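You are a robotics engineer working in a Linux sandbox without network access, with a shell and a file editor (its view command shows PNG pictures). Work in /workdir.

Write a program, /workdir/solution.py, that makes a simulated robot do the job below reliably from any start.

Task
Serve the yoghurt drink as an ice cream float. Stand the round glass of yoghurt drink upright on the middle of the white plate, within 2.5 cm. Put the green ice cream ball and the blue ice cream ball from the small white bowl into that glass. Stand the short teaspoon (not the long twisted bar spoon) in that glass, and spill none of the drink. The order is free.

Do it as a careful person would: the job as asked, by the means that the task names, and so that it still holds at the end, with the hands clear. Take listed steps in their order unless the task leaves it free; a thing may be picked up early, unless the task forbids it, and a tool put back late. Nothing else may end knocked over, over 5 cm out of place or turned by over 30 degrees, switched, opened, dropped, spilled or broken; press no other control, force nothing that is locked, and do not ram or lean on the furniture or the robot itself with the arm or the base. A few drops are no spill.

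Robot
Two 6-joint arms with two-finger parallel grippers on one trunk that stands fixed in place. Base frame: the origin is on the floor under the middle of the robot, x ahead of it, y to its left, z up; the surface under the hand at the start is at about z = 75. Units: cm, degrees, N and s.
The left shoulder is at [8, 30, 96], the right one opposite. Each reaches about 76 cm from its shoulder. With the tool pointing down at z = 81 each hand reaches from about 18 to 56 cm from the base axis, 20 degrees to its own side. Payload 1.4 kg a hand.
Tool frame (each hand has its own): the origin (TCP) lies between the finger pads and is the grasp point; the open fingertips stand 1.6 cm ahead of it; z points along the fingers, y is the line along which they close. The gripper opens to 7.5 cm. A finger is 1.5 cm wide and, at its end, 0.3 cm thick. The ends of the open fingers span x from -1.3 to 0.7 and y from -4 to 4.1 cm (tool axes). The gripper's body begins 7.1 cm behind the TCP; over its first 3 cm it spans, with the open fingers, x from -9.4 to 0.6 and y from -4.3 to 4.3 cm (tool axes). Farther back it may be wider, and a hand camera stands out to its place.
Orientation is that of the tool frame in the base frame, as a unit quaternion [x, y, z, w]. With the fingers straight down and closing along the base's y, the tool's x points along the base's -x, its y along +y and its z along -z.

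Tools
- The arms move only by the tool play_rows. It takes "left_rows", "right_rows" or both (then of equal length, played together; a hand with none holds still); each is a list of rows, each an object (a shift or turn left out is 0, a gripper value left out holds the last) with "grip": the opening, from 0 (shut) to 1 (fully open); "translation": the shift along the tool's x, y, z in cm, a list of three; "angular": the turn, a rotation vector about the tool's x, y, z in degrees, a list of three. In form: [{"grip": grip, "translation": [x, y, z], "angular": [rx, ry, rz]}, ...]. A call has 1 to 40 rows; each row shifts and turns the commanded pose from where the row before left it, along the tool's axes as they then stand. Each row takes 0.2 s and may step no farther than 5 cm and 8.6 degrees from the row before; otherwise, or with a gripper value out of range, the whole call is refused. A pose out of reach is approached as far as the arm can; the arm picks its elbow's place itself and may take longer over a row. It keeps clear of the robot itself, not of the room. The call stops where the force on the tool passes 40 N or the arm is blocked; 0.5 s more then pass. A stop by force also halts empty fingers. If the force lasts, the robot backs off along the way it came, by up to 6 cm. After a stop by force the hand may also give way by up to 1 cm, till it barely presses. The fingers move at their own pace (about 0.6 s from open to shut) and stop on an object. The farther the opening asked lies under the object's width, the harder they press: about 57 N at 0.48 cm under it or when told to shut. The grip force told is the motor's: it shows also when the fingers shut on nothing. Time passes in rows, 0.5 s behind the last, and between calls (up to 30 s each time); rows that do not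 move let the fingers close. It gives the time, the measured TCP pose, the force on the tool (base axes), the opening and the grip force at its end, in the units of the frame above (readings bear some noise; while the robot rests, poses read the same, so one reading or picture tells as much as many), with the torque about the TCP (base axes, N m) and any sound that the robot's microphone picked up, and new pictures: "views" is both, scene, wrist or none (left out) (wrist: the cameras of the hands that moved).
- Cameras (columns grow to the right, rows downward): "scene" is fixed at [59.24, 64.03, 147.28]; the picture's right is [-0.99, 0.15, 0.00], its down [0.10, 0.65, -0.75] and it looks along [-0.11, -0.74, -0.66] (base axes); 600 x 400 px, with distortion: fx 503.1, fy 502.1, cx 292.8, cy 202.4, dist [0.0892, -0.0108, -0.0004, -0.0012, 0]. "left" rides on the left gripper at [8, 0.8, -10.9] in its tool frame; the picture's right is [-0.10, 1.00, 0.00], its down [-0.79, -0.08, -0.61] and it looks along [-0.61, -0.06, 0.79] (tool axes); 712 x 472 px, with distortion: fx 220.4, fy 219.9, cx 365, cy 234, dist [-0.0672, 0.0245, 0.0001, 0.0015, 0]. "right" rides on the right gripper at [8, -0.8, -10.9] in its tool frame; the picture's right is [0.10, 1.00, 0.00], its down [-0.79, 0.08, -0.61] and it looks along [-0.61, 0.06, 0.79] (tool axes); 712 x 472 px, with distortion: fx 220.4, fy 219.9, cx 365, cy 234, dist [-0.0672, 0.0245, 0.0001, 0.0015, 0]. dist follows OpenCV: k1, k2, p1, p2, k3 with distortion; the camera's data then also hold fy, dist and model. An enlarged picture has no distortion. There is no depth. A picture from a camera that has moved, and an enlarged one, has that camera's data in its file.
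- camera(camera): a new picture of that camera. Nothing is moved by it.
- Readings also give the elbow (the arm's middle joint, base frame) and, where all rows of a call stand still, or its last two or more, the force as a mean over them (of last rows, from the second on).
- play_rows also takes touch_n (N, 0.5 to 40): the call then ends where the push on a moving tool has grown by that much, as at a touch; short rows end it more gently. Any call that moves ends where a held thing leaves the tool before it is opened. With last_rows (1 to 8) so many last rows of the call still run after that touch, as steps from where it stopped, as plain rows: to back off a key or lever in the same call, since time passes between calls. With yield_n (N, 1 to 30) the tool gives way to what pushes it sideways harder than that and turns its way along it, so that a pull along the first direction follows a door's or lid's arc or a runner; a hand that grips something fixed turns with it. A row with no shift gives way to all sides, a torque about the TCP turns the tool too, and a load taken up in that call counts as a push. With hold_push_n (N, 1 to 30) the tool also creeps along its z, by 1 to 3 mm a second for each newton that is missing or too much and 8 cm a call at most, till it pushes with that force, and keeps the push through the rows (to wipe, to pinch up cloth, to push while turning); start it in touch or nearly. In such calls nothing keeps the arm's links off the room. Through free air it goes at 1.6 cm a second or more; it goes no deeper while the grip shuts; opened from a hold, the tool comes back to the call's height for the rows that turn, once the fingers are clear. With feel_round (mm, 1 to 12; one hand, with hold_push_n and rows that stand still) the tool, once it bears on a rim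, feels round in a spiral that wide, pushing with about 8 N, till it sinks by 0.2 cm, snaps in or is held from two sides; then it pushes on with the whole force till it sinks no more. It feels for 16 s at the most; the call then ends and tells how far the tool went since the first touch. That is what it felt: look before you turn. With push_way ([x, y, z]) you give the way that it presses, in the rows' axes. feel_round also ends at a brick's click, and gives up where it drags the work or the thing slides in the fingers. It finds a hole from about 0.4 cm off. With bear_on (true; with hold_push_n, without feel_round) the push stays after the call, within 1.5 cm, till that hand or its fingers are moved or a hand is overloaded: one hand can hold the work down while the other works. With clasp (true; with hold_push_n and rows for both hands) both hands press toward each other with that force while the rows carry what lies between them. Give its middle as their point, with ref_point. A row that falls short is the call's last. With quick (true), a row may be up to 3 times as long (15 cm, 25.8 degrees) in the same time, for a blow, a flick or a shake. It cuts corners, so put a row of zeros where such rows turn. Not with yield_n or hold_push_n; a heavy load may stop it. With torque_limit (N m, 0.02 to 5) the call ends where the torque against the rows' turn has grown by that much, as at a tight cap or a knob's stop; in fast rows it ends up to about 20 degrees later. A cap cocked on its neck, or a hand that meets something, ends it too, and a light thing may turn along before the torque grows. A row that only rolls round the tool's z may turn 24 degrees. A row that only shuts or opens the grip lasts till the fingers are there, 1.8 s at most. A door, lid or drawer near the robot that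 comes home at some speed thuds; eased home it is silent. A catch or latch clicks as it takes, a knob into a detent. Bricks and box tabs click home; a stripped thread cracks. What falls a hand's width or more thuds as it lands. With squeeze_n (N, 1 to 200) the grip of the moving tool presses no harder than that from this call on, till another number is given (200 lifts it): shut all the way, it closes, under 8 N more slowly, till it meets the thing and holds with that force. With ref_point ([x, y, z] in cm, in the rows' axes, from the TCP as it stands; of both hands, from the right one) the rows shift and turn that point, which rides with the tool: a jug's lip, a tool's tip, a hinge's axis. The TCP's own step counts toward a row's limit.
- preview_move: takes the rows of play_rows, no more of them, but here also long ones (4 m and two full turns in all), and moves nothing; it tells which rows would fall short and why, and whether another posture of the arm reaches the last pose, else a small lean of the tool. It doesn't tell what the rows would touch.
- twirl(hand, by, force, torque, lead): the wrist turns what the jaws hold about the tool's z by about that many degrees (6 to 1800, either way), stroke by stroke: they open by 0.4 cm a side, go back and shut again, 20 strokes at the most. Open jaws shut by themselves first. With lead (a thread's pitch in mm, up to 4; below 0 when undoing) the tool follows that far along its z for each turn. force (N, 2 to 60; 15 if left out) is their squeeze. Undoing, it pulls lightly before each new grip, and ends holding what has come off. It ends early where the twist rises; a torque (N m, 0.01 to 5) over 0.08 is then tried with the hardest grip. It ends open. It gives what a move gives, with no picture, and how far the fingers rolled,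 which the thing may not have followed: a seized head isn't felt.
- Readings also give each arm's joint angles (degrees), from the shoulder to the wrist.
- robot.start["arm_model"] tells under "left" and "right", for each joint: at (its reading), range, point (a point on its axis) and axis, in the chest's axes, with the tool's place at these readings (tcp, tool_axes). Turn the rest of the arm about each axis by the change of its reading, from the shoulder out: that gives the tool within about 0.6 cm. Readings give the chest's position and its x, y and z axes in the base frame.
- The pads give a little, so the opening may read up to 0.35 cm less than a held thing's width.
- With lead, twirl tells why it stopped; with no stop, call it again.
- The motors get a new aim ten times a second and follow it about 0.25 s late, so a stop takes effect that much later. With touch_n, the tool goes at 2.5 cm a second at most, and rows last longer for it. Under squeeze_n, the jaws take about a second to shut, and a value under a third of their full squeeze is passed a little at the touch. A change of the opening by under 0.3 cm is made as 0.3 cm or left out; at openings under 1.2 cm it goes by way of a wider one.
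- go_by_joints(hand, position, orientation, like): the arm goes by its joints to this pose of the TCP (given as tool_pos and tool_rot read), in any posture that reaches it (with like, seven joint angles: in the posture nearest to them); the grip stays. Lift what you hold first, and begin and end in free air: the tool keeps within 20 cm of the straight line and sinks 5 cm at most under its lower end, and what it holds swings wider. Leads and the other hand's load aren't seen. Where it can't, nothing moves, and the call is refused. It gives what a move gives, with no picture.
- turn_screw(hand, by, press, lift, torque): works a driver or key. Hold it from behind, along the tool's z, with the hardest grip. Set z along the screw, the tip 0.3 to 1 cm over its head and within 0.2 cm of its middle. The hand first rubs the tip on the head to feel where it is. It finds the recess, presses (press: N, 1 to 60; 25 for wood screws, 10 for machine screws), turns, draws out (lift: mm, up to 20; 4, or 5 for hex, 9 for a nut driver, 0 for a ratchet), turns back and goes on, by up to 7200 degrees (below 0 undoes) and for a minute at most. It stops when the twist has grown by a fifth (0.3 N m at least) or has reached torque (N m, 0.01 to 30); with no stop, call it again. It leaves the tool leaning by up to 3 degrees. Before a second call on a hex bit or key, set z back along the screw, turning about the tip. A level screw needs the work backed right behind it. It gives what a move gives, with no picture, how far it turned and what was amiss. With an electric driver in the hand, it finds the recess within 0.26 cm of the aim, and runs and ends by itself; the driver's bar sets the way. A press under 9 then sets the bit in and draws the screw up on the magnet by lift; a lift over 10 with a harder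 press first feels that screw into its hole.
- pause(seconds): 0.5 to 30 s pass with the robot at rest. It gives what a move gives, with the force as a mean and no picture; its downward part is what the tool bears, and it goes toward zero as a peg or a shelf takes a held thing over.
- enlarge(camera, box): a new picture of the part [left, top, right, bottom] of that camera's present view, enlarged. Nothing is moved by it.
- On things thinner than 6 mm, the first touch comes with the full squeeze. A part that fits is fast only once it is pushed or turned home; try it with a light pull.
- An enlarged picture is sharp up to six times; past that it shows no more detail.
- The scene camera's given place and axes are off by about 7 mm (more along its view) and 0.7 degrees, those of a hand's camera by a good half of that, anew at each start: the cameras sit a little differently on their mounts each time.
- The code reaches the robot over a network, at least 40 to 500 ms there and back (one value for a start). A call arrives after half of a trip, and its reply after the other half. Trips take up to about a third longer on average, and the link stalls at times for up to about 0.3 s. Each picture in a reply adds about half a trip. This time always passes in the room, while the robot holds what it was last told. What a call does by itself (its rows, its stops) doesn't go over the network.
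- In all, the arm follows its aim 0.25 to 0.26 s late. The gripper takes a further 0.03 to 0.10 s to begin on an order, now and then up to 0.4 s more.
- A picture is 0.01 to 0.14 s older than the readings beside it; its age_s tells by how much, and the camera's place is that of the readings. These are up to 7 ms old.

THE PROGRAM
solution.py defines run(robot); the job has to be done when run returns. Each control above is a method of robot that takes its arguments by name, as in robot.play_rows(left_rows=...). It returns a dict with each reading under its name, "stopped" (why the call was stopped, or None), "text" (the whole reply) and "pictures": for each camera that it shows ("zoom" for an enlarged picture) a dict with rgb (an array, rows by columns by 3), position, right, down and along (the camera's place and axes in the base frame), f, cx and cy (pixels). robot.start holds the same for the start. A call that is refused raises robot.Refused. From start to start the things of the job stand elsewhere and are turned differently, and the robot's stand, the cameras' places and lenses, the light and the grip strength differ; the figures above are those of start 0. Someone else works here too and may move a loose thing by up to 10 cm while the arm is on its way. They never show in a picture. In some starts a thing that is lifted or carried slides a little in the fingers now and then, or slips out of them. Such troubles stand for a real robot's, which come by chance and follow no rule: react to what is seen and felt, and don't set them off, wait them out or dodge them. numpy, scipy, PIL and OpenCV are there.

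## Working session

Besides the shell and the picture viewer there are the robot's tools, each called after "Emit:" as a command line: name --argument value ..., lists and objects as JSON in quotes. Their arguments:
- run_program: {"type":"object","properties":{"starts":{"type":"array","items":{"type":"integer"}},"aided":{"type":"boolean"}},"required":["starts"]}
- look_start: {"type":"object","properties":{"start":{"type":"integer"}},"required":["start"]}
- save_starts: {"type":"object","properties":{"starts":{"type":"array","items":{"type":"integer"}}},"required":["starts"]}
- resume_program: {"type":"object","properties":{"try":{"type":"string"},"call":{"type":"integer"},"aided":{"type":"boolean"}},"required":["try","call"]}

Start 0 reads:
time: 0.0
left_tool_pos: [30.59, 29.81, 103.06]
left_tool_rot: [0.005, 1.0, -0.003, 0.0]
left_wrist_force: [-0.3, -0.6, -0.1]
left_ft_torque: [-0.04, 0.02, -0.02]
left_gripper_width: 7.5
left_finger_force: 0.0
left_joint angles: [0.3, 4.8, 0.0, 88.0, 87.2, 89.7, -0.3]
left_elbow: [10.19, 29.98, 122.3]
right_tool_pos: [28.91, -16.14, 103.12]
right_tool_rot: [-0.001, 1.0, 0.0, -0.006]
right_wrist_force: [-0.2, -0.4, 0.0]
right_ft_torque: [0.01, 0.03, 0.0]
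right_gripper_width: 7.5
right_finger_force: 0.2
right_joint angles: [26.7, 9.2, 0.0, 83.1, 88.3, 89.6, 26.7]
right_elbow: [11.5, -27.2, 122.09]
chest position: [0.0, 0.0, 96.03]
chest axes: [[1.0, -0.0002, 0.0], [0.0002, 1.0, 0.0], [0.0, 0.0, 1.0]]
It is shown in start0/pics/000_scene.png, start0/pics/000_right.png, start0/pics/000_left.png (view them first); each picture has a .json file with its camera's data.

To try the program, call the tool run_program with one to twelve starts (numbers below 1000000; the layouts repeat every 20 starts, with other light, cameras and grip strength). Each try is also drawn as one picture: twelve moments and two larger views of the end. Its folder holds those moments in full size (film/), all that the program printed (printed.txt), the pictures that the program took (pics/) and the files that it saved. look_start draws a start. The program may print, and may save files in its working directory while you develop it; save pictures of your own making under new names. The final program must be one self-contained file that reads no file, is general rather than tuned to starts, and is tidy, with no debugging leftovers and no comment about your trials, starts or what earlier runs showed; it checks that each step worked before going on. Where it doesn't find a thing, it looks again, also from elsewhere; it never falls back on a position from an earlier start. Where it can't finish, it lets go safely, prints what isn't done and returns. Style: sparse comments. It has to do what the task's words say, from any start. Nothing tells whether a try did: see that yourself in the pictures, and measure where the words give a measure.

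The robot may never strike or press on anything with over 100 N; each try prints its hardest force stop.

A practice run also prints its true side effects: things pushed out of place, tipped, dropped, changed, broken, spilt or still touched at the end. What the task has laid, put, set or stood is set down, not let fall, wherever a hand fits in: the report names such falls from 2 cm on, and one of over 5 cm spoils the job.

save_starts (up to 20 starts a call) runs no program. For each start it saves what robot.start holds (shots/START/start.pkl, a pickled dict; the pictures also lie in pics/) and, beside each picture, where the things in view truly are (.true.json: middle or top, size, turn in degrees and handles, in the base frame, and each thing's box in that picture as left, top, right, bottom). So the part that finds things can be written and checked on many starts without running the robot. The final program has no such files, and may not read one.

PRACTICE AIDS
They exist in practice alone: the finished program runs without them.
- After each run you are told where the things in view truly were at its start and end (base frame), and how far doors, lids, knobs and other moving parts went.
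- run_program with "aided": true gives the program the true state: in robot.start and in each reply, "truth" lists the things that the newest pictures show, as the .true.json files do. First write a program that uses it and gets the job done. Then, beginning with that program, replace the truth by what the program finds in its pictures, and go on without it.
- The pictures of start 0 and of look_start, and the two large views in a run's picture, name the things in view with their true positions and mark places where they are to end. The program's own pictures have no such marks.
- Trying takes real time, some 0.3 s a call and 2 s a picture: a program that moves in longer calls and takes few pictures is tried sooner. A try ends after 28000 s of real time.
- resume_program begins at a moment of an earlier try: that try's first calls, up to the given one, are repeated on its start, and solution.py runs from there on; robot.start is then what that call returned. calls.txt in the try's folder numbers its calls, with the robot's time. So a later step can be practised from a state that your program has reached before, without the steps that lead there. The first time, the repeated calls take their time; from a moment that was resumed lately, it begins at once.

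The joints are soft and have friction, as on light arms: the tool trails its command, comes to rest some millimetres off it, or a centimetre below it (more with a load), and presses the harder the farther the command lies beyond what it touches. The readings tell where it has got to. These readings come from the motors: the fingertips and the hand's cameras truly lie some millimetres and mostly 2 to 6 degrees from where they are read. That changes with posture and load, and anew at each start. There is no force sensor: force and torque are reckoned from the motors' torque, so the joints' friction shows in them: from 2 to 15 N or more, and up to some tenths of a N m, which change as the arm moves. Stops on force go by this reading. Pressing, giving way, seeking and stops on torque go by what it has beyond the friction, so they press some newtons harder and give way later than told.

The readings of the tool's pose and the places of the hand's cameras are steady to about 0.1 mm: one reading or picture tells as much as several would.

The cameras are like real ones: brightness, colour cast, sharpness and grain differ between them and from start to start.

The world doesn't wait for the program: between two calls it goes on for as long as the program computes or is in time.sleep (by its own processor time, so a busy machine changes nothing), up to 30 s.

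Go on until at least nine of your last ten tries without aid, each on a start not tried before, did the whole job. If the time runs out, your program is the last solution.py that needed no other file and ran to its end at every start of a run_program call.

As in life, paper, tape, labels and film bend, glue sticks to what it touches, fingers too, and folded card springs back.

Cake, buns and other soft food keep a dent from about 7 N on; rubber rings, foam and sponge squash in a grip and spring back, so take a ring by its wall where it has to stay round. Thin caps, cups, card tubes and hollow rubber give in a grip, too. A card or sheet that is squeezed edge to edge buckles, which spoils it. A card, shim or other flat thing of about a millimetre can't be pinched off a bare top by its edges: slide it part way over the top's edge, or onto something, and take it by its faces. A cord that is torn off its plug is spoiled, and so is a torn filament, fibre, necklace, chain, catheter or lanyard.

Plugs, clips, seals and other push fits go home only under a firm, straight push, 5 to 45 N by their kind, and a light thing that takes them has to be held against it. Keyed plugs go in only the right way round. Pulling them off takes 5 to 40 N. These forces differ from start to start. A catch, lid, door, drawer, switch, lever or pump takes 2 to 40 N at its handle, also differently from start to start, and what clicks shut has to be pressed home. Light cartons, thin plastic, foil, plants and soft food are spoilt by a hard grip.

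```bash
cd /workdir && ls -laR . | head -50 && cat start0/pics/*.json; python3 -c "import cv2, scipy, numpy; print(cv2.__version__, scipy.__version__, numpy.__version__)"; nproc; free -g
```

```text
.:
total 16
drwxr-xr-x  4 agent agent 4096 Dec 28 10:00 .
drwxr-xr-x 22 root  root  4096 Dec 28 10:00 ..
drwxr-xr-x  2 agent agent 4096 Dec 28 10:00 pics
drwxr-xr-x  3 agent agent 4096 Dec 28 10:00 start0

./pics:
total 8
drwxr-xr-x 2 agent agent 4096 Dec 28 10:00 .
drwxr-xr-x 4 agent agent 4096 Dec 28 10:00 ..

./start0:
total 12
drwxr-xr-x 3 agent agent 4096 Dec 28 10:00 .
drwxr-xr-x 4 agent agent 4096 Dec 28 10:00 ..
drwxr-xr-x 2 agent agent 4096 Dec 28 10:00 pics

./start0/pics:
total 1144
drwxr-xr-x 2 agent agent   4096 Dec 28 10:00 .
drwxr-xr-x 3 agent agent   4096 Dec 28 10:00 ..
-rw-r--r-- 1 agent agent    275 Jan  1  1970 000_left.json
-rw-r--r-- 1 agent agent 407570 Jan  1  1970 000_left.png
-rw-r--r-- 1 agent agent    274 Jan  1  1970 000_right.json
-rw-r--r-- 1 agent agent 428395 Jan  1  1970 000_right.png
-rw-r--r-- 1 agent agent    274 Jan  1  1970 000_scene.json
-rw-r--r-- 1 agent agent 309434 Jan  1  1970 000_scene.png
{"position": [22.57, 30.72, 114.04], "right": [0.108, 0.9941, -0.0044], "down": [0.7845, -0.0825, 0.6146], "along": [0.6107, -0.0698, -0.7888], "f": 220.4, "cx": 365.0, "cy": 234.0, "fy": 219.9, "dist": [-0.0672, 0.0245, 0.0001, 0.0015, 0], "model": "radial", "age_s": 0.023}{"position": [21.05, -17.04, 114.05], "right": [-0.098, 0.9952, 0.0019], "down": [0.7936, 0.0769, 0.6036], "along": [0.6005, 0.0607, -0.7973], "f": 220.4, "cx": 365.0, "cy": 234.0, "fy": 219.9, "dist": [-0.0672, 0.0245, 0.0001, 0.0015, 0], "model": "radial", "age_s": 0.021}{"position": [59.24, 64.03, 147.28], "right": [-0.9891, 0.1475, 0.0], "down": [0.0971, 0.651, -0.7528],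 "along": [-0.111, -0.7446, -0.6582], "f": 503.1, "cx": 292.8, "cy": 202.4, "fy": 502.1, "dist": [0.0892, -0.0108, -0.0004, -0.0012, 0], "model": "radial", "age_s": 0.033}4.12.0 1.16.1 2.3.5
2
               total        used        free      shared  buff/cache   available
Mem:               3           0           3           0           0           3
Swap:              0           0           0
```

View /workdir/start0/pics/000_scene.png

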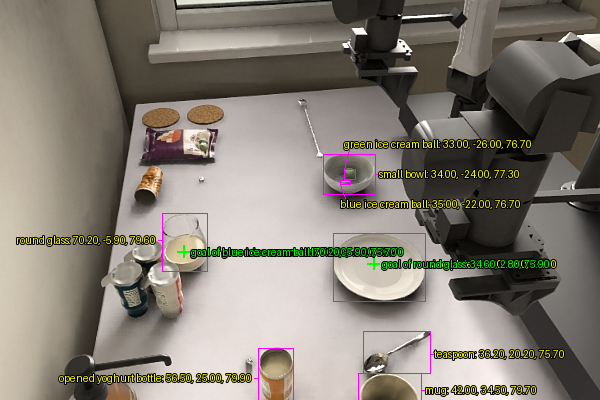

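View /workdir/start0/pics/000_right.png

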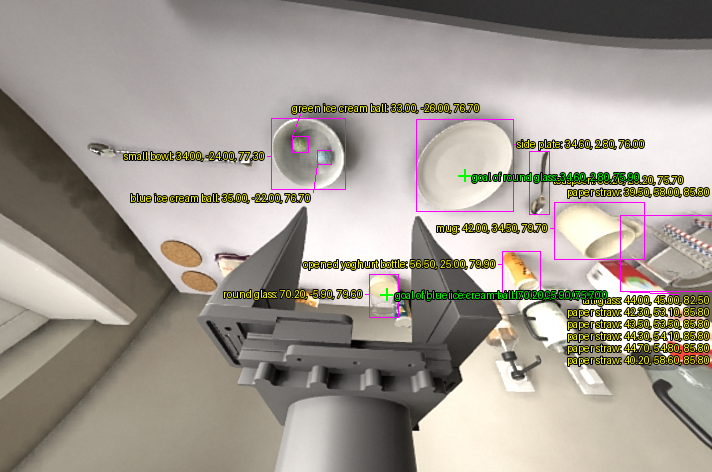

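View /workdir/start0/pics/000_left.png

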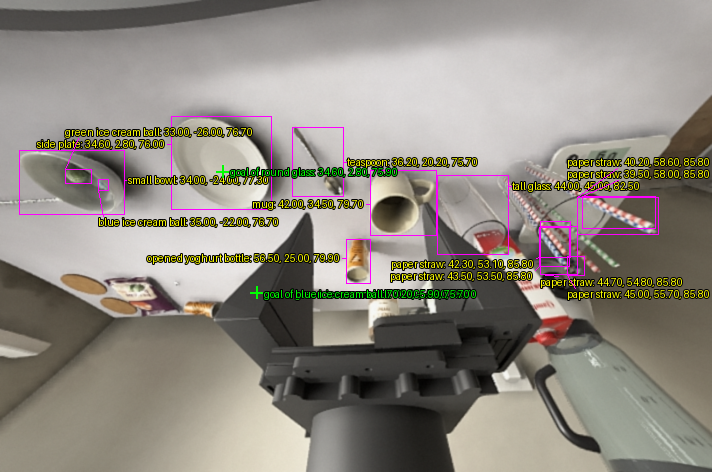

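Emit:
save_starts --starts '[0,1,2,3,4,5,6,7,8,9,10,11,12,13,14,15,16,17,18,19]'

```text
shots/0: start.pkl, pics/000_scene.true.json, pics/000_right.true.json, pics/000_left.true.json
shots/1: start.pkl, pics/000_scene.true.json, pics/000_right.true.json, pics/000_left.true.json
shots/2: start.pkl, pics/000_scene.true.json, pics/000_right.true.json, pics/000_left.true.json
shots/3: start.pkl, pics/000_scene.true.json, pics/000_right.true.json, pics/000_left.true.json
shots/4: start.pkl, pics/000_scene.true.json, pics/000_right.true.json, pics/000_left.true.json
shots/5: start.pkl, pics/000_scene.true.json, pics/000_right.true.json, pics/000_left.true.json
shots/6: start.pkl, pics/000_scene.true.json, pics/000_right.true.json, pics/000_left.true.json
shots/7: start.pkl, pics/000_scene.true.json, pics/000_right.true.json, pics/000_left.true.json
shots/8: start.pkl, pics/000_scene.true.json, pics/000_right.true.json, pics/000_left.true.json
shots/9: start.pkl, pics/000_scene.true.json, pics/000_right.true.json, pics/000_left.true.json
shots/10: start.pkl, pics/000_scene.true.json, pics/000_right.true.json, pics/000_left.true.json
shots/11: start.pkl, pics/000_scene.true.json, pics/000_right.true.json, pics/000_left.true.json
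shots/12: start.pkl, pics/000_scene.true.json, pics/000_right.true.json, pics/000_left.true.json
shots/13: start.pkl, pics/000_scene.true.json, pics/000_right.true.json, pics/000_left.true.json
shots/14: start.pkl, pics/000_scene.true.json, pics/000_right.true.json, pics/000_left.true.json
shots/15: start.pkl, pics/000_scene.true.json, pics/000_right.true.json, pics/000_left.true.json
shots/16: start.pkl, pics/000_scene.true.json, pics/000_right.true.json, pics/000_left.true.json
shots/17: start.pkl, pics/000_scene.true.json, pics/000_right.true.json, pics/000_left.true.json
shots/18: start.pkl, pics/000_scene.true.json, pics/000_right.true.json, pics/000_left.true.json
shots/19: start.pkl, pics/000_scene.true.json, pics/000_right.true.json, pics/000_left.true.json
```

```bash
cd /workdir && ls shots/0 shots/0/pics; cat shots/0/pics/000_scene.true.json; echo; cat shots/0/pics/000_left.true.json; echo; python3 -c "
import pickle
d=pickle.load(open('shots/0/start.pkl','rb'))
for k,v in d.items():
    if k=='pictures':
        for c,p in v.items():
            print(c,{a:(b if a!='rgb' else b.shape) for a,b in p.items()})
    else: print(k,':',v)
"
```

```text
shots/0:
pics
start.pkl

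shots/0/pics:
000_left.json
000_left.png
000_left.true.json
000_right.json
000_right.png
000_right.true.json
000_scene.json
000_scene.png
000_scene.true.json
{"time_s": 0.0, "things": [{"name": "round glass", "centre": [70.2, -5.9, 79.6], "size": [8.1, 8.0, 9.2], "yaw": -90.0, "tilt": 0, "foot_top_z": [75.0, 84.2], "box": [162, 213, 207, 271]}, {"name": "side plate", "centre": [34.6, 2.8, 76.0], "size": [17.0, 16.7, 2.0], "yaw": 99.0, "tilt": 0, "foot_top_z": [75.0, 77.0], "box": [333, 233, 425, 301]}, {"name": "green ice cream ball", "centre": [33.0, -26.0, 76.7], "size": [2.4, 2.4, 2.4], "yaw": -90.0, "tilt": 0, "foot_top_z": [75.5, 77.9], "box": [344, 169, 355, 179]}, {"name": "blue ice cream ball", "centre": [35.0, -22.0, 76.7], "size": [2.4, 2.4, 2.4], "yaw": -90.0, "tilt": 0, "foot_top_z": [75.5, 77.9], "box": [340, 180, 350, 184]}, {"name": "teaspoon", "centre": [36.2, 20.2, 75.7], "size": [14.0, 2.9, 1.4], "yaw": 24.0, "tilt": 0, "foot_top_z": [75.0, 76.4], "handles": [[34.4, 19.4, 75.7]], "box": [363, 331, 430, 373]}, {"name": "mug", "centre": [42.0, 34.5, 79.7], "size": [11.6, 7.8, 9.5], "yaw": 110.0, "tilt": 0, "foot_top_z": [75.0, 84.5], "handles": [[40.2, 39.5, 80.5]], "box": [358, 373, 421, 406]}, {"name": "small bowl", "centre": [34.0, -24.0, 77.3], "size": [11.6, 11.6, 4.7], "yaw": -90.0, "tilt": 0, "foot_top_z": [75.0, 79.7], "box": [323, 154, 375, 194]}, {"name": "tall glass", "centre": [44.0, 45.0, 82.5], "size": [6.4, 6.2, 15.0], "yaw": -90.0, "tilt": 0, "foot_top_z": [75.0, 90.0]}, {"name": "paper straw", "centre": [42.3, 53.1, 85.8], "size": [19.7, 0.6, 0.6], "yaw": -84.0, "tilt": 84, "foot_top_z": [76.0, 95.7]}, {"name": "paper straw", "centre": [43.5, 53.5, 85.8], "size": [19.7, 0.6, 0.6], "yaw": -50.0, "tilt": 85, "foot_top_z": [76.0, 95.7]}, {"name":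 "paper straw", "centre": [44.3, 54.1, 85.8], "size": [19.7, 0.6, 0.6], "yaw": -37.0, "tilt": 88, "foot_top_z": [76.0, 95.7]}, {"name": "paper straw", "centre": [44.7, 54.8, 85.8], "size": [19.7, 0.6, 0.6], "yaw": -26.0, "tilt": 92, "foot_top_z": [76.0, 95.7]}, {"name": "paper straw", "centre": [39.5, 58.0, 85.8], "size": [19.7, 0.6, 0.6], "yaw": 145.0, "tilt": 88, "foot_top_z": [76.0, 95.7]}, {"name": "paper straw", "centre": [45.0, 55.7, 85.8], "size": [19.7, 0.6, 0.6], "yaw": -14.0, "tilt": 95, "foot_top_z": [76.0, 95.7]}, {"name": "paper straw", "centre": [40.2, 58.6, 85.8], "size": [19.7, 0.6, 0.6], "yaw": 134.0, "tilt": 92, "foot_top_z": [76.0, 95.7]}, {"name": "opened yoghurt bottle", "centre": [56.5, 25.0, 79.9], "size": [4.6, 4.6, 9.7], "yaw": 80.0, "tilt": 0, "foot_top_z": [75.0, 84.7], "box": [258, 348, 293, 405]}]}
{"time_s": 0.0, "things": [{"name": "round glass", "centre": [70.2, -5.9, 79.6], "size": [8.1, 8.0, 9.2], "yaw": -90.0, "tilt": 0, "foot_top_z": [75.0, 84.2]}, {"name": "side plate", "centre": [34.6, 2.8, 76.0], "size": [17.0, 16.7, 2.0], "yaw": 99.0, "tilt": 0, "foot_top_z": [75.0, 77.0], "box": [171, 116, 271, 209]}, {"name": "green ice cream ball", "centre": [33.0, -26.0, 76.7], "size": [2.4, 2.4, 2.4], "yaw": -90.0, "tilt": 0, "foot_top_z": [75.5, 77.9], "box": [65, 169, 91, 183]}, {"name": "blue ice cream ball", "centre": [35.0, -22.0, 76.7], "size": [2.4, 2.4, 2.4], "yaw": -90.0, "tilt": 0, "foot_top_z": [75.5, 77.9], "box": [98, 179, 108, 190]}, {"name": "teaspoon", "centre": [36.2, 20.2, 75.7], "size": [14.0, 2.9, 1.4], "yaw": 24.0, "tilt": 0, "foot_top_z": [75.0, 76.4], "handles": [[34.4, 19.4, 75.7]], "box": [292, 127, 343, 196]}, {"name": "mug", "centre": [42.0, 34.5, 79.7], "size": [11.6, 7.8, 9.5], "yaw": 110.0, "tilt": 0, "foot_top_z":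 [75.0, 84.5], "handles": [[40.2, 39.5, 80.5]], "box": [370, 170, 436, 235]}, {"name": "small bowl", "centre": [34.0, -24.0, 77.3], "size": [11.6, 11.6, 4.7], "yaw": -90.0, "tilt": 0, "foot_top_z": [75.0, 79.7], "box": [19, 150, 124, 214]}, {"name": "tall glass", "centre": [44.0, 45.0, 82.5], "size": [6.4, 6.2, 15.0], "yaw": -90.0, "tilt": 0, "foot_top_z": [75.0, 90.0], "box": [437, 175, 508, 254]}, {"name": "paper straw", "centre": [42.3, 53.1, 85.8], "size": [19.7, 0.6, 0.6], "yaw": -84.0, "tilt": 84, "foot_top_z": [76.0, 95.7], "box": [540, 221, 570, 257]}, {"name": "paper straw", "centre": [43.5, 53.5, 85.8], "size": [19.7, 0.6, 0.6], "yaw": -50.0, "tilt": 85, "foot_top_z": [76.0, 95.7], "box": [539, 227, 569, 266]}, {"name": "paper straw", "centre": [44.3, 54.1, 85.8], "size": [19.7, 0.6, 0.6], "yaw": -37.0, "tilt": 88, "foot_top_z": [76.0, 95.7]}, {"name": "paper straw", "centre": [44.7, 54.8, 85.8], "size": [19.7, 0.6, 0.6], "yaw": -26.0, "tilt": 92, "foot_top_z": [76.0, 95.7], "box": [540, 226, 577, 274]}, {"name": "paper straw", "centre": [39.5, 58.0, 85.8], "size": [19.7, 0.6, 0.6], "yaw": 145.0, "tilt": 88, "foot_top_z": [76.0, 95.7], "box": [582, 196, 655, 228]}, {"name": "paper straw", "centre": [45.0, 55.7, 85.8], "size": [19.7, 0.6, 0.6], "yaw": -14.0, "tilt": 95, "foot_top_z": [76.0, 95.7], "box": [567, 256, 584, 275]}, {"name": "paper straw", "centre": [40.2, 58.6, 85.8], "size": [19.7, 0.6, 0.6], "yaw": 134.0, "tilt": 92, "foot_top_z": [76.0, 95.7], "box": [577, 197, 658, 234]}, {"name": "opened yoghurt bottle", "centre": [56.5, 25.0, 79.9], "size": [4.6, 4.6, 9.7], "yaw": 80.0, "tilt": 0, "foot_top_z": [75.0, 84.7], "box": [346, 239, 370, 283]}]}
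stopped : None
text : time: 0.0
left_tool_pos: [30.59, 29.81, 103.06]
left_tool_rot: [0.005, 1.0, -0.003, 0.0]
left_wrist_force: [-0.3, -0.6, -0.1]
left_ft_torque: [-0.04, 0.02, -0.02]
left_gripper_width: 7.5
left_finger_force: 0.0
left_joint angles: [0.3, 4.8, 0.0, 88.0, 87.2, 89.7, -0.3]
left_elbow: [10.19, 29.98, 122.3]
right_tool_pos: [28.91, -16.14, 103.12]
right_tool_rot: [-0.001, 1.0, 0.0, -0.006]
right_wrist_force: [-0.2, -0.4, 0.0]
right_ft_torque: [0.01, 0.03, 0.0]
right_gripper_width: 7.5
right_finger_force: 0.2
right_joint angles: [26.7, 9.2, 0.0, 83.1, 88.3, 89.6, 26.7]
right_elbow: [11.5, -27.2, 122.09]
chest position: [0.0, 0.0, 96.03]
chest axes: [[1.0, -0.0002, 0.0], [0.0002, 1.0, 0.0], [0.0, 0.0, 1.0]]
time : 0.0
left_tool_pos : [30.59, 29.81, 103.06]
left_tool_rot : [0.005, 1.0, -0.003, 0.0]
left_wrist_force : [-0.3, -0.6, -0.1]
left_ft_torque : [-0.04, 0.02, -0.02]
left_gripper_width : 7.5
left_finger_force : 0.0
left_joint angles : [0.3, 4.8, 0.0, 88.0, 87.2, 89.7, -0.3]
left_elbow : [10.19, 29.98, 122.3]
right_tool_pos : [28.91, -16.14, 103.12]
right_tool_rot : [-0.001, 1.0, 0.0, -0.006]
right_wrist_force : [-0.2, -0.4, 0.0]
right_ft_torque : [0.01, 0.03, 0.0]
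right_gripper_width : 7.5
right_finger_force : 0.2
right_joint angles : [26.7, 9.2, 0.0, 83.1, 88.3, 89.6, 26.7]
right_elbow : [11.5, -27.2, 122.09]
chest position : [0.0, 0.0, 96.03]
chest axes : [[1.0, -0.0002, 0.0], [0.0002, 1.0, 0.0], [0.0, 0.0, 1.0]]
scene {'position': array([ 59.24,  64.03, 147.28]), 'right': array([-0.9891,  0.1475,  0.    ]), 'down': array([ 0.0971,  0.651 , -0.7528]), 'along': array([-0.111 , -0.7446, -0.6582]), 'f': 503.1, 'cx': 292.8, 'cy': 202.4, 'fy': 502.1, 'dist': array([ 0.0892, -0.0108, -0.0004, -0.0012,  0.    ]), 'model': 'radial', 'age_s': 0.033, 'rgb': (400, 600, 3)}
right {'position': array([ 21.05, -17.04, 114.05]), 'right': array([-0.098 ,  0.9952,  0.0019]), 'down': array([0.7936, 0.0769, 0.6036]), 'along': array([ 0.6005,  0.0607, -0.7973]), 'f': 220.4, 'cx': 365.0, 'cy': 234.0, 'fy': 219.9, 'dist': array([-0.0672,  0.0245,  0.0001,  0.0015,  0.    ]), 'model': 'radial', 'age_s': 0.021, 'rgb': (472, 712, 3)}
left {'position': array([ 22.57,  30.72, 114.04]), 'right': array([ 0.108 ,  0.9941, -0.0044]), 'down': array([ 0.7845, -0.0825,  0.6146]), 'along': array([ 0.6107, -0.0698, -0.7888]), 'f': 220.4, 'cx': 365.0, 'cy': 234.0, 'fy': 219.9, 'dist': array([-0.0672,  0.0245,  0.0001,  0.0015,  0.    ]), 'model': 'radial', 'age_s': 0.023, 'rgb': (472, 712, 3)}
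arm_model : {'left': {'at': [0.26, 4.8, 0.0, 87.99, 87.16, 89.72, -0.3], 'range': [[-148.0, 173.0], [-88.0, 118.0], [0.0, 0.0], [2.0, 175.0], [-88.0, 88.0], [2.0, 178.0], [-118.0, 118.0]], 'point': [[6.0, 30.0, -4.09], [8.0, 29.99, 0.0], [8.0, 29.99, 0.0], [10.21, 29.98, 26.31], [34.97, 29.87, 31.11], [38.93, 29.85, 23.71], [34.98, 29.85, 20.18]], 'axis': [[0.0, 0.0, -1.0], [0.0046, 1.0, 0.0], [0.0, 0.0, 0.0], [0.0046, 1.0, 0.0], [0.0046, 1.0, 0.0], [1.0, -0.0046, 0.0008], [-0.0008, 0.0049, 1.0]], 'slides': [False, False, False, False, False, False, False], 'tcp': [30.59, 29.83, 7.07], 'tool_axes': [[-1.0, 0.0097, -0.0008], [0.0097, 0.9999, -0.0049], [0.0008, -0.0049, -1.0]]}, 'right': {'at': [26.73, 9.16, 0.0, 83.14, 88.33, 89.63, 26.65], 'range': [[-148.0, 173.0], [-88.0, 118.0], [0.0, 0.0], [2.0, 175.0], [-88.0, 88.0], [2.0, 178.0], [-118.0, 118.0]], 'point': [[6.0, -30.0, -4.09], [7.79, -29.1, 0.0], [7.79, -29.1, 0.0], [11.54, -27.21, 26.06], [33.62, -16.09, 31.07], [37.08, -14.35, 23.63], [33.5, -16.13, 20.15]], 'axis': [[0.0, 0.0, 1.0], [-0.4497, 0.8932, 0.0], [0.0, 0.0, 0.0], [-0.4497, 0.8932, 0.0], [-0.4497, 0.8932, 0.0], [-0.8931, -0.4497, 0.011], [-0.0127, 0.0008, -0.9999]], 'slides': [False, False, False, False, False, False, False], 'tcp': [28.94, -16.12, 7.1], 'tool_axes': [[-0.9999, -0.0012, 0.0127], [-0.0012, 1.0, 0.0008], [-0.0127, 0.0008, -0.9999]]}}
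```

```bash
cd /workdir && mkdir -p tools && cat > tools/summ.py <<'E'
import json,pickle,glob
for s in range(20):
    T={}
    for c in ('scene','left','right'):
        for t in json.load(open(f'shots/{s}/pics/000_{c}.true.json'))['things']:
            if 'straw' in t['name']: continue
            T.setdefault(t['name'],dict(t,seen=''))
            if 'box' in t: T[t['name']]['seen']+=c[0]
    d=pickle.load(open(f'shots/{s}/start.pkl','rb'))
    print('START',s,d['left_tool_pos'],d['right_tool_pos'],d['pictures']['scene']['position'],d['pictures']['scene']['f'],d['pictures']['left']['f'], d['chest position'])
    for n,t in T.items():
        print('   ',n,t['centre'],t['size'],t['yaw'],t['foot_top_z'],t.get('handles',''),t['seen'])
E
python3 tools/summ.py
python3 -c "
from PIL import Image
for k in range(4):
    im=Image.new('RGB',(1800,800))
    for i in range(6):
        s=k*6+i
        if s<20: im.paste(Image.open(f'shots/{s}/pics/000_scene.png'),((i%3)*600,(i//3)*400))
    im.save(f'/tmp/m{k}.png')
"
```

```text
START 0 [30.59, 29.81, 103.06] [28.91, -16.14, 103.12] [ 59.24  64.03 147.28] 503.1 220.4 [0.0, 0.0, 96.03]
    round glass [70.2, -5.9, 79.6] [8.1, 8.0, 9.2] -90.0 [75.0, 84.2]  sr
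    side plate [34.6, 2.8, 76.0] [17.0, 16.7, 2.0] 99.0 [75.0, 77.0]  slr
    green ice cream ball [33.0, -26.0, 76.7] [2.4, 2.4, 2.4] -90.0 [75.5, 77.9]  slr
    blue ice cream ball [35.0, -22.0, 76.7] [2.4, 2.4, 2.4] -90.0 [75.5, 77.9]  slr
    teaspoon [36.2, 20.2, 75.7] [14.0, 2.9, 1.4] 24.0 [75.0, 76.4] [[34.4, 19.4, 75.7]] slr
    mug [42.0, 34.5, 79.7] [11.6, 7.8, 9.5] 110.0 [75.0, 84.5] [[40.2, 39.5, 80.5]] slr
    small bowl [34.0, -24.0, 77.3] [11.6, 11.6, 4.7] -90.0 [75.0, 79.7]  slr
    tall glass [44.0, 45.0, 82.5] [6.4, 6.2, 15.0] -90.0 [75.0, 90.0]  lr
    opened yoghurt bottle [56.5, 25.0, 79.9] [4.6, 4.6, 9.7] 80.0 [75.0, 84.7]  slr
START 1 [30.54, 30.22, 103.2] [27.96, -17.83, 103.17] [ 43.84 -67.75 145.41] 481.3 220.4 [0.01, 0.01, 95.97]
    round glass [70.2, -10.9, 79.6] [8.1, 8.0, 9.2] -90.0 [75.0, 84.2]  slr
    side plate [39.3, -7.4, 76.0] [17.0, 16.7, 2.0] 88.0 [75.0, 77.0]  slr
    green ice cream ball [33.0, -31.0, 76.7] [2.4, 2.4, 2.4] -90.0 [75.5, 77.9]  slr
    blue ice cream ball [35.0, -27.0, 76.7] [2.4, 2.4, 2.4] -90.0 [75.5, 77.9]  sr
    teaspoon [40.9, 9.7, 75.7] [14.0, 2.9, 1.4] -74.0 [75.0, 76.4] [[40.4, 11.6, 75.7]] slrTraceback (most recent call last):
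  File "/workdir/tools/summ.py", line 12, in <module>
    print('   ',n,t['centre'],t['size'],t['yaw'],t['foot_top_z'],t.get('handles',''),t['seen'])
                  ~^^^^^^^^^^
KeyError: 'centre'
```

View /tmp/m0.png

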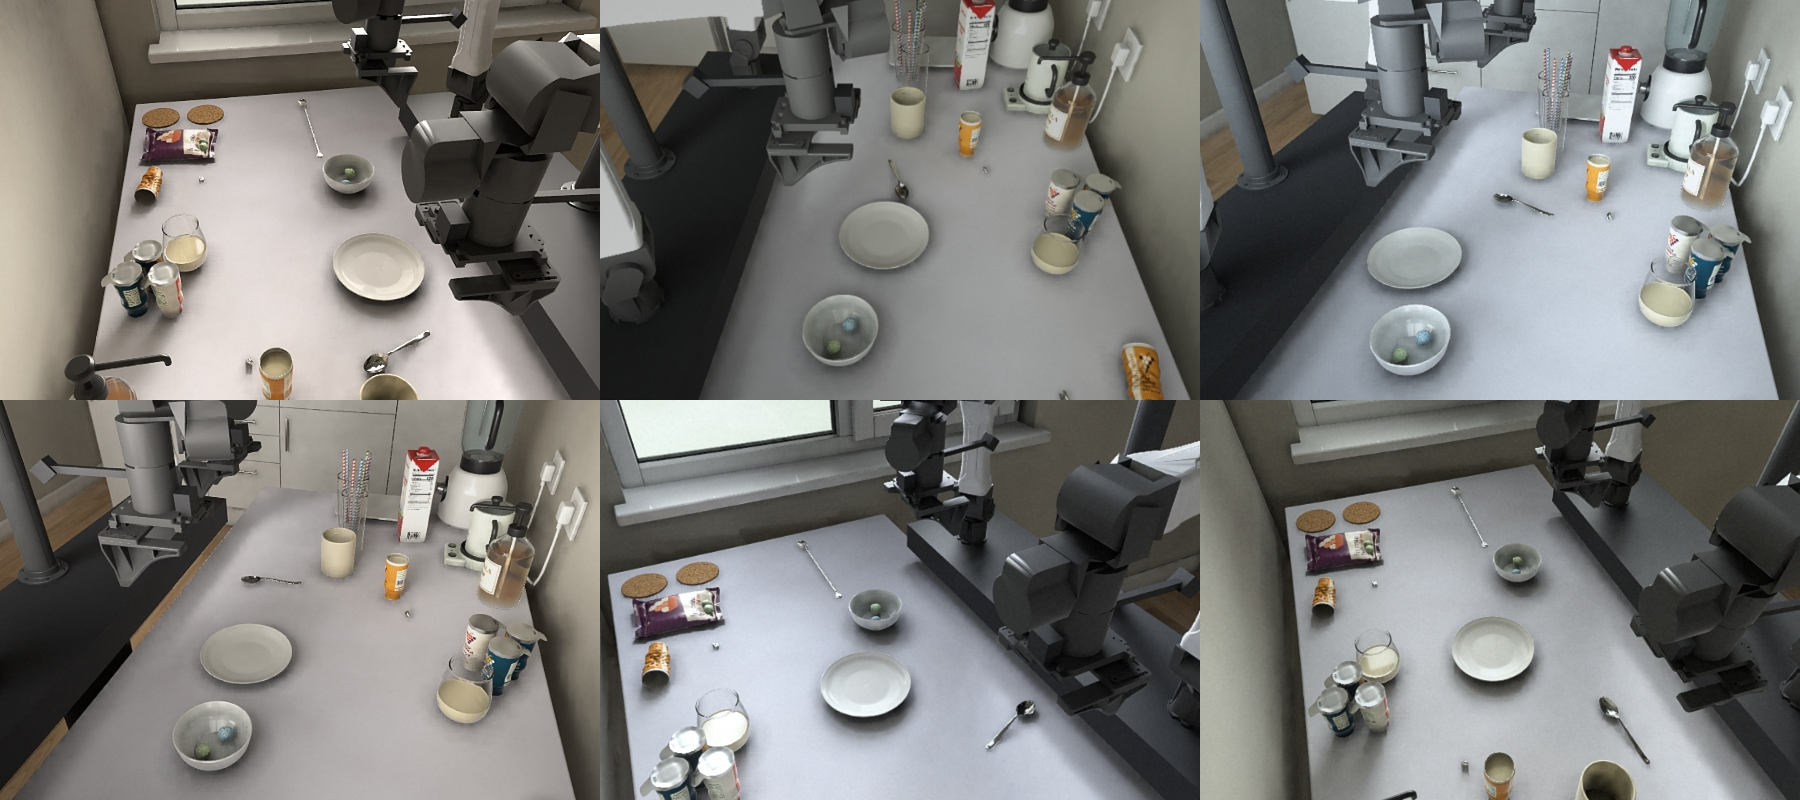

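```bash
cd /workdir && cat > tools/summ.py <<'E'
import json,pickle,glob
rows={}
for s in range(20):
    T={}
    for c in ('scene','left','right'):
        for t in json.load(open(f'shots/{s}/pics/000_{c}.true.json'))['things']:
            if 'straw' in t['name']: continue
            T.setdefault(t['name'],dict(t,seen=''))
            if 'box' in t: T[t['name']]['seen']+=c[0]
    d=pickle.load(open(f'shots/{s}/start.pkl','rb'))
    print('START',s,d['left_tool_pos'],d['right_tool_pos'],d['pictures']['scene']['position'],d['pictures']['scene']['f'],d['pictures']['left']['f'], d['chest position'])
    for n,t in T.items():
        rows.setdefault(n,[]).append((s,t))
for n,l in rows.items():
    print(n, l[0][1].get('size'))
    if n in('round glass','side plate','teaspoon','small bowl','green ice cream ball'):
      for s,t in l: print('   ',s,t.get('centre',t.get('top')),t.get('size'),t.get('yaw'),t.get('handles',''),t['seen'])
    else: print('   ',[(s,t.get('centre',t.get('top'))) for s,t in l][:4])
E
python3 tools/summ.py
```

```text
START 0 [30.59, 29.81, 103.06] [28.91, -16.14, 103.12] [ 59.24  64.03 147.28] 503.1 220.4 [0.0, 0.0, 96.03]
START 1 [30.54, 30.22, 103.2] [27.96, -17.83, 103.17] [ 43.84 -67.75 145.41] 481.3 220.4 [0.01, 0.01, 95.97]
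START 2 [30.79, 29.99, 103.22] [29.2, -15.76, 103.1] [ 58.54 -70.46 138.22] 509.5 220.4 [0.0, -0.0, 96.0]
START 3 [25.58, 9.87, 103.12] [28.04, -17.86, 103.24] [ 62.34 -70.35 137.99] 498.9 220.4 [-0.01, -0.0, 96.0]
START 4 [30.56, 30.02, 103.24] [24.17, -12.55, 103.27] [ 71.42  58.67 147.57] 528.8 220.4 [0.01, -0.0, 96.0]
START 5 [30.53, 30.07, 103.08] [24.11, -12.65, 103.3] [ 68.08  54.76 153.73] 476.2 220.4 [-0.0, 0.03, 96.0]
START 6 [28.58, 17.2, 103.23] [24.92, -11.26, 103.25] [ 66.7  -42.61 158.99] 512.9 220.4 [-0.0, 0.01, 95.99]
START 7 [31.45, 30.11, 103.25] [28.78, -16.61, 103.23] [ 70.68  55.46 154.11] 528.8 220.4 [-0.0, 0.01, 95.98]
START 8 [30.55, 29.98, 103.25] [29.36, -26.26, 103.23] [ 62.47 -72.97 140.34] 511.5 220.4 [0.01, 0.0, 96.0]
START 9 [31.86, 23.23, 103.1] [39.69, -30.12, 88.48] [ 38.78 -45.3  162.31] 476.4 220.4 [0.0, -0.0, 96.0]
START 10 [28.56, 17.55, 103.21] [25.37, -10.31, 103.13] [ 70.46 -46.4  154.72] 520.7 220.4 [0.0, 0.0, 96.0]
START 11 [30.62, 29.98, 103.23] [30.79, -25.37, 103.19] [ 63.47  47.65 159.9 ] 528.8 220.4 [0.0, -0.01, 95.99]
START 12 [25.05, 10.77, 103.21] [24.69, -11.86, 103.18] [ 53.52  62.44 158.15] 522.6 220.4 [-0.01, 0.0, 96.0]
START 13 [24.03, 12.81, 103.2] [39.39, -30.26, 88.47] [ 70.53  44.19 162.64] 458.7 220.4 [-0.0, 0.0, 95.99]
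START 14 [30.6, 29.81, 103.2] [29.34, -26.3, 103.24] [ 70.13 -58.4  152.09] 528.8 220.4 [-0.0, -0.01, 95.99]
START 15 [25.25, 10.73, 103.18] [25.5, -9.87, 103.13] [ 53.28 -52.56 152.76] 481.6 220.4 [0.01, -0.0, 95.99]
START 16 [24.64, 12.01, 103.22] [28.96, -16.37, 103.2] [ 76.82  36.48 163.97] 493.3 220.4 [0.01, -0.01, 96.01]
START 17 [24.76, 11.33, 103.27] [39.72, -30.07, 88.44] [ 60.06  46.55 163.  ] 485.1 220.4 [-0.01, -0.0, 96.01]
START 18 [30.65, 30.04, 103.19] [27.64, -18.91, 103.23] [ 67.9   42.32 163.26] 520.2 220.4 [-0.01, -0.01, 95.99]
START 19 [29.88, 24.37, 103.39] [29.07, -17.0, 103.48] [ 72.29 -68.45 136.57] 528.8 220.4 [-0.0, -0.01, 96.01]
round glass [8.1, 8.0, 9.2]
    0 [70.2, -5.9, 79.6] [8.1, 8.0, 9.2] -90.0  sr
    1 [70.2, -10.9, 79.6] [8.1, 8.0, 9.2] -90.0  slr
    2 [70.2, -5.9, 79.6] [8.1, 8.0, 9.2] -90.0  slr
    3 [75.2, -5.9, 79.6] [8.1, 8.0, 9.2] -90.0  slr
    4 [70.2, -5.9, 79.6] [8.1, 8.0, 9.2] -90.0  sr
    5 [70.2, -5.9, 79.6] [8.1, 8.0, 9.2] -90.0  sr
    6 [70.2, 4.1, 79.6] [8.1, 8.0, 9.2] -90.0  slr
    7 [75.2, -5.9, 79.6] [8.1, 8.0, 9.2] -90.0  sr
    8 [70.2, -15.9, 79.6] [8.1, 8.0, 9.2] -90.0  slr
    9 [71.5, 34.9, 79.6] [8.1, 8.0, 9.2] -45.0  slr
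    10 [70.2, 4.1, 79.6] [8.1, 8.0, 9.2] -90.0  slr
    11 [70.2, -10.9, 79.6] [8.1, 8.0, 9.2] -90.0  sr
    12 [70.2, 4.1, 79.6] [8.1, 8.0, 9.2] -90.0  slr
    13 [70.2, 4.1, 79.6] [8.1, 8.0, 9.2] -90.0  slr
    14 [70.2, -10.9, 79.6] [8.1, 8.0, 9.2] -90.0  slr
    15 [70.2, 4.1, 79.6] [8.1, 8.0, 9.2] -90.0  slr
    16 [70.2, -0.9, 79.6] [8.1, 8.0, 9.2] -90.0  slr
    17 [70.2, 4.1, 79.6] [8.1, 8.0, 9.2] -90.0  slr
    18 [70.2, -5.9, 79.6] [8.1, 8.0, 9.2] -90.0  slr
    19 [70.2, -5.9, 79.6] [8.1, 8.0, 9.2] -90.0  sr
side plate [17.0, 16.7, 2.0]
    0 [34.6, 2.8, 76.0] [17.0, 16.7, 2.0] 99.0  slr
    1 [39.3, -7.4, 76.0] [17.0, 16.7, 2.0] 88.0  slr
    2 [26.8, -4.8, 76.0] [17.0, 16.7, 2.0] -89.0  slr
    3 [37.0, -3.1, 76.0] [17.0, 16.7, 2.0] -155.0  slr
    4 [44.4, -6.0, 76.0] [17.0, 16.7, 2.0] 84.0  slr
    5 [47.7, -2.7, 76.0] [17.0, 16.7, 2.0] 10.0  slr
    6 [25.7, 3.1, 76.0] [17.0, 16.7, 2.0] -83.0  slr
    7 [41.7, -7.0, 76.0] [17.0, 16.7, 2.0] 13.0  slr
    8 [31.1, -16.3, 76.0] [17.0, 16.7, 2.0] 92.0  slr
    9 [46.5, 14.2, 76.0] [17.0, 16.7, 2.0] -161.0  slr
    10 [25.4, 2.5, 76.0] [17.0, 16.7, 2.0] 179.0  slr
    11 [34.0, -10.0, 76.0] [17.0, 16.7, 2.0] -90.0  slr
    12 [26.4, 7.6, 76.0] [17.0, 16.7, 2.0] -98.0  slr
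    13 [33.0, 7.6, 76.0] [17.0, 16.7, 2.0] 86.0  slr
    14 [27.4, -4.3, 76.0] [17.0, 16.7, 2.0] 16.0  slr
    15 [37.6, 4.3, 76.0] [17.0, 16.7, 2.0] 179.0  slr
    16 [41.2, 2.1, 76.0] [17.0, 16.7, 2.0] -13.0  slr
    17 [31.0, 3.1, 76.0] [17.0, 16.7, 2.0] 80.0  slr
    18 [34.0, -5.0, 76.0] [17.0, 16.7, 2.0] -90.0  slr
    19 [25.7, -0.1, 76.0] [17.0, 16.7, 2.0] -87.0  slr
green ice cream ball [2.4, 2.4, 2.4]
    0 [33.0, -26.0, 76.7] [2.4, 2.4, 2.4] -90.0  slr
    1 [33.0, -31.0, 76.7] [2.4, 2.4, 2.4] -90.0  slr
    2 [33.0, -26.0, 76.7] [2.4, 2.4, 2.4] -90.0  slr
    3 [38.0, -26.0, 76.7] [2.4, 2.4, 2.4] -90.0  slr
    4 [33.0, -26.0, 76.7] [2.4, 2.4, 2.4] -90.0  slr
    5 [33.0, -26.0, 76.7] [2.4, 2.4, 2.4] -90.0  slr
    6 [33.0, -16.0, 76.7] [2.4, 2.4, 2.4] -90.0  slr
    7 [38.0, -26.0, 76.7] [2.4, 2.4, 2.4] -90.0  slr
    8 [33.0, -36.0, 76.7] [2.4, 2.4, 2.4] -90.0  slr
    9 [59.4, -5.7, 76.7] [2.4, 2.4, 2.4] -45.0  slr
    10 [33.0, -16.0, 76.7] [2.4, 2.4, 2.4] -90.0  slr
    11 [33.0, -31.0, 76.7] [2.4, 2.4, 2.4] -90.0  slr
    12 [33.0, -16.0, 76.7] [2.4, 2.4, 2.4] -90.0  slr
    13 [33.0, -16.0, 76.7] [2.4, 2.4, 2.4] -90.0  slr
    14 [33.0, -31.0, 76.7] [2.4, 2.4, 2.4] -90.0  slr
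    15 [33.0, -16.0, 76.7] [2.4, 2.4, 2.4] -90.0  slr
    16 [33.0, -21.0, 76.7] [2.4, 2.4, 2.4] -90.0  slr
    17 [33.0, -16.0, 76.7] [2.4, 2.4, 2.4] -90.0  slr
    18 [33.0, -26.0, 76.7] [2.4, 2.4, 2.4] -90.0  slr
    19 [33.0, -26.0, 76.7] [2.4, 2.4, 2.4] -90.0  slr
blue ice cream ball [2.4, 2.4, 2.4]
    [(0, [35.0, -22.0, 76.7]), (1, [35.0, -27.0, 76.7]), (2, [35.0, -22.0, 76.7]), (3, [40.0, -22.0, 76.7])]
teaspoon [14.0, 2.9, 1.4]
    0 [36.2, 20.2, 75.7] [14.0, 2.9, 1.4] 24.0 [[34.4, 19.4, 75.7]] slr
    1 [40.9, 9.7, 75.7] [14.0, 2.9, 1.4] -74.0 [[40.4, 11.6, 75.7]] slr
    2 [42.2, 17.7, 75.7] [14.0, 2.9, 1.4] 167.0 [[44.1, 17.3, 75.7]] slr
    3 [33.9, 23.6, 75.7] [14.0, 2.9, 1.4] -167.0 [[35.8, 24.0, 75.7]] slr
    4 [25.3, 13.3, 75.7] [14.0, 2.9, 1.4] -161.0 [[27.1, 13.9, 75.7]] slr
    5 [31.4, 21.7, 75.7] [14.0, 2.9, 1.4] -84.0 [[31.2, 23.6, 75.7]] slr
    6 [36.7, 25.5, 75.7] [14.0, 2.9, 1.4] 106.0 [[37.3, 23.6, 75.7]] slr
    7 [43.7, 13.6, 75.7] [14.0, 2.9, 1.4] -61.0 [[42.7, 15.3, 75.7]] slr
    8 [29.4, 15.6, 75.7] [14.0, 2.9, 1.4] -85.0 [[29.2, 17.5, 75.7]] slr
    9 [24.7, 15.3, 75.7] [14.0, 2.9, 1.4] -130.0 [[26.0, 16.8, 75.7]] sl
    10 [44.6, 27.1, 75.7] [14.0, 2.9, 1.4] 165.0 [[46.5, 26.6, 75.7]] slr
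    11 [21.8, -1.6, 75.7] [14.0, 2.9, 1.4] -85.0 [[21.6, 0.3, 75.7]] slr
    12 [33.2, 24.2, 75.7] [14.0, 2.9, 1.4] -142.0 [[34.7, 25.4, 75.7]] slr
    13 [38.5, 32.0, 75.7] [14.0, 2.9, 1.4] 165.0 [[40.4, 31.5, 75.7]] slr
    14 [24.2, 15.3, 75.7] [14.0, 2.9, 1.4] -152.0 [[25.9, 16.2, 75.7]] slr
    15 [29.4, 31.4, 75.7] [14.0, 2.9, 1.4] 9.0 [[27.5, 31.1, 75.7]] slr
    16 [27.1, 23.3, 75.7] [14.0, 2.9, 1.4] 58.0 [[26.1, 21.6, 75.7]] slr
    17 [31.3, 25.1, 75.7] [14.0, 2.9, 1.4] -70.0 [[30.6, 26.9, 75.7]] slr
    18 [44.1, 17.1, 75.7] [14.0, 2.9, 1.4] -156.0 [[45.9, 17.9, 75.7]] slr
    19 [46.3, 7.4, 75.7] [14.0, 2.9, 1.4] -173.0 [[48.2, 7.6, 75.7]] slr
mug [11.6, 7.8, 9.5]
    [(0, [42.0, 34.5, 79.7]), (1, [42.0, 29.5, 79.7]), (2, [42.0, 34.5, 79.7]), (3, [47.0, 34.5, 79.7])]
small bowl [11.6, 11.6, 4.7]
    0 [34.0, -24.0, 77.3] [11.6, 11.6, 4.7] -90.0  slr
    1 [34.0, -29.0, 77.3] [11.6, 11.6, 4.7] -90.0  slr
    2 [34.0, -24.0, 77.3] [11.6, 11.6, 4.7] -90.0  slr
    3 [39.0, -24.0, 77.3] [11.6, 11.6, 4.7] -90.0  slr
    4 [34.0, -24.0, 77.3] [11.6, 11.6, 4.7] -90.0  slr
    5 [34.0, -24.0, 77.3] [11.6, 11.6, 4.7] -90.0  slr
    6 [34.0, -14.0, 77.3] [11.6, 11.6, 4.7] -90.0  slr
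    7 [39.0, -24.0, 77.3] [11.6, 11.6, 4.7] -90.0  slr
    8 [34.0, -34.0, 77.3] [11.6, 11.6, 4.7] -90.0  slr
    9 [58.7, -3.5, 77.3] [11.6, 11.6, 4.7] -45.0  slr
    10 [34.0, -14.0, 77.3] [11.6, 11.6, 4.7] -90.0  slr
    11 [34.0, -29.0, 77.3] [11.6, 11.6, 4.7] -90.0  slr
    12 [34.0, -14.0, 77.3] [11.6, 11.6, 4.7] -90.0  slr
    13 [34.0, -14.0, 77.3] [11.6, 11.6, 4.7] -90.0  slr
    14 [34.0, -29.0, 77.3] [11.6, 11.6, 4.7] -90.0  slr
    15 [34.0, -14.0, 77.3] [11.6, 11.6, 4.7] -90.0  slr
    16 [34.0, -19.0, 77.3] [11.6, 11.6, 4.7] -90.0  slr
    17 [34.0, -14.0, 77.3] [11.6, 11.6, 4.7] -90.0  slr
    18 [34.0, -24.0, 77.3] [11.6, 11.6, 4.7] -90.0  slr
    19 [34.0, -24.0, 77.3] [11.6, 11.6, 4.7] -90.0  slr
tall glass [6.4, 6.2, 15.0]
    [(0, [44.0, 45.0, 82.5]), (1, [44.0, 40.0, 82.5]), (2, [44.0, 45.0, 82.5]), (4, [44.0, 45.0, 82.5])]
opened yoghurt bottle [4.6, 4.6, 9.7]
    [(0, [56.5, 25.0, 79.9]), (3, [61.5, 25.0, 79.9]), (6, [56.5, 35.0, 79.9]), (9, [40.0, 47.0, 79.9])]
glass [4.8, 4.8]
    [(1, [70.2, -10.9, 75.4]), (2, [70.2, -5.9, 75.4]), (3, [75.2, -5.9, 75.4]), (4, [70.2, -5.9, 75.4])]
crumpled foil lid [2.0, 1.6, 1.1]
    [(6, [60.1, 28.2, 75.3]), (10, [60.1, 28.2, 75.3]), (13, [67.1, -21.1, 75.4]), (17, [67.1, -21.1, 75.4])]
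bar spoon [29.0, 2.4, 0.7]
    [(6, [38.0, -40.0, 75.4]), (10, [38.0, -40.0, 75.4]), (12, [38.0, -40.0, 75.4]), (13, [38.0, -40.0, 75.4])]
foil lid of the white yoghurt bottle None
    [(9, [65.0, 45.2, 84.6])]
sealed ice cream pouch None
    [(13, [72.2, -35.0, 76.3]), (17, [72.2, -35.0, 76.3])]
coaster [10.0, 10.0, 0.6]
    [(13, [65.5, -50.5, 75.3]), (17, [65.5, -50.5, 75.3])]
squeezed yoghurt bottle [4.6, 4.5, 9.7]
    [(13, [78.2, -18.8, 76.9]), (17, [78.2, -18.8, 76.9])]
```

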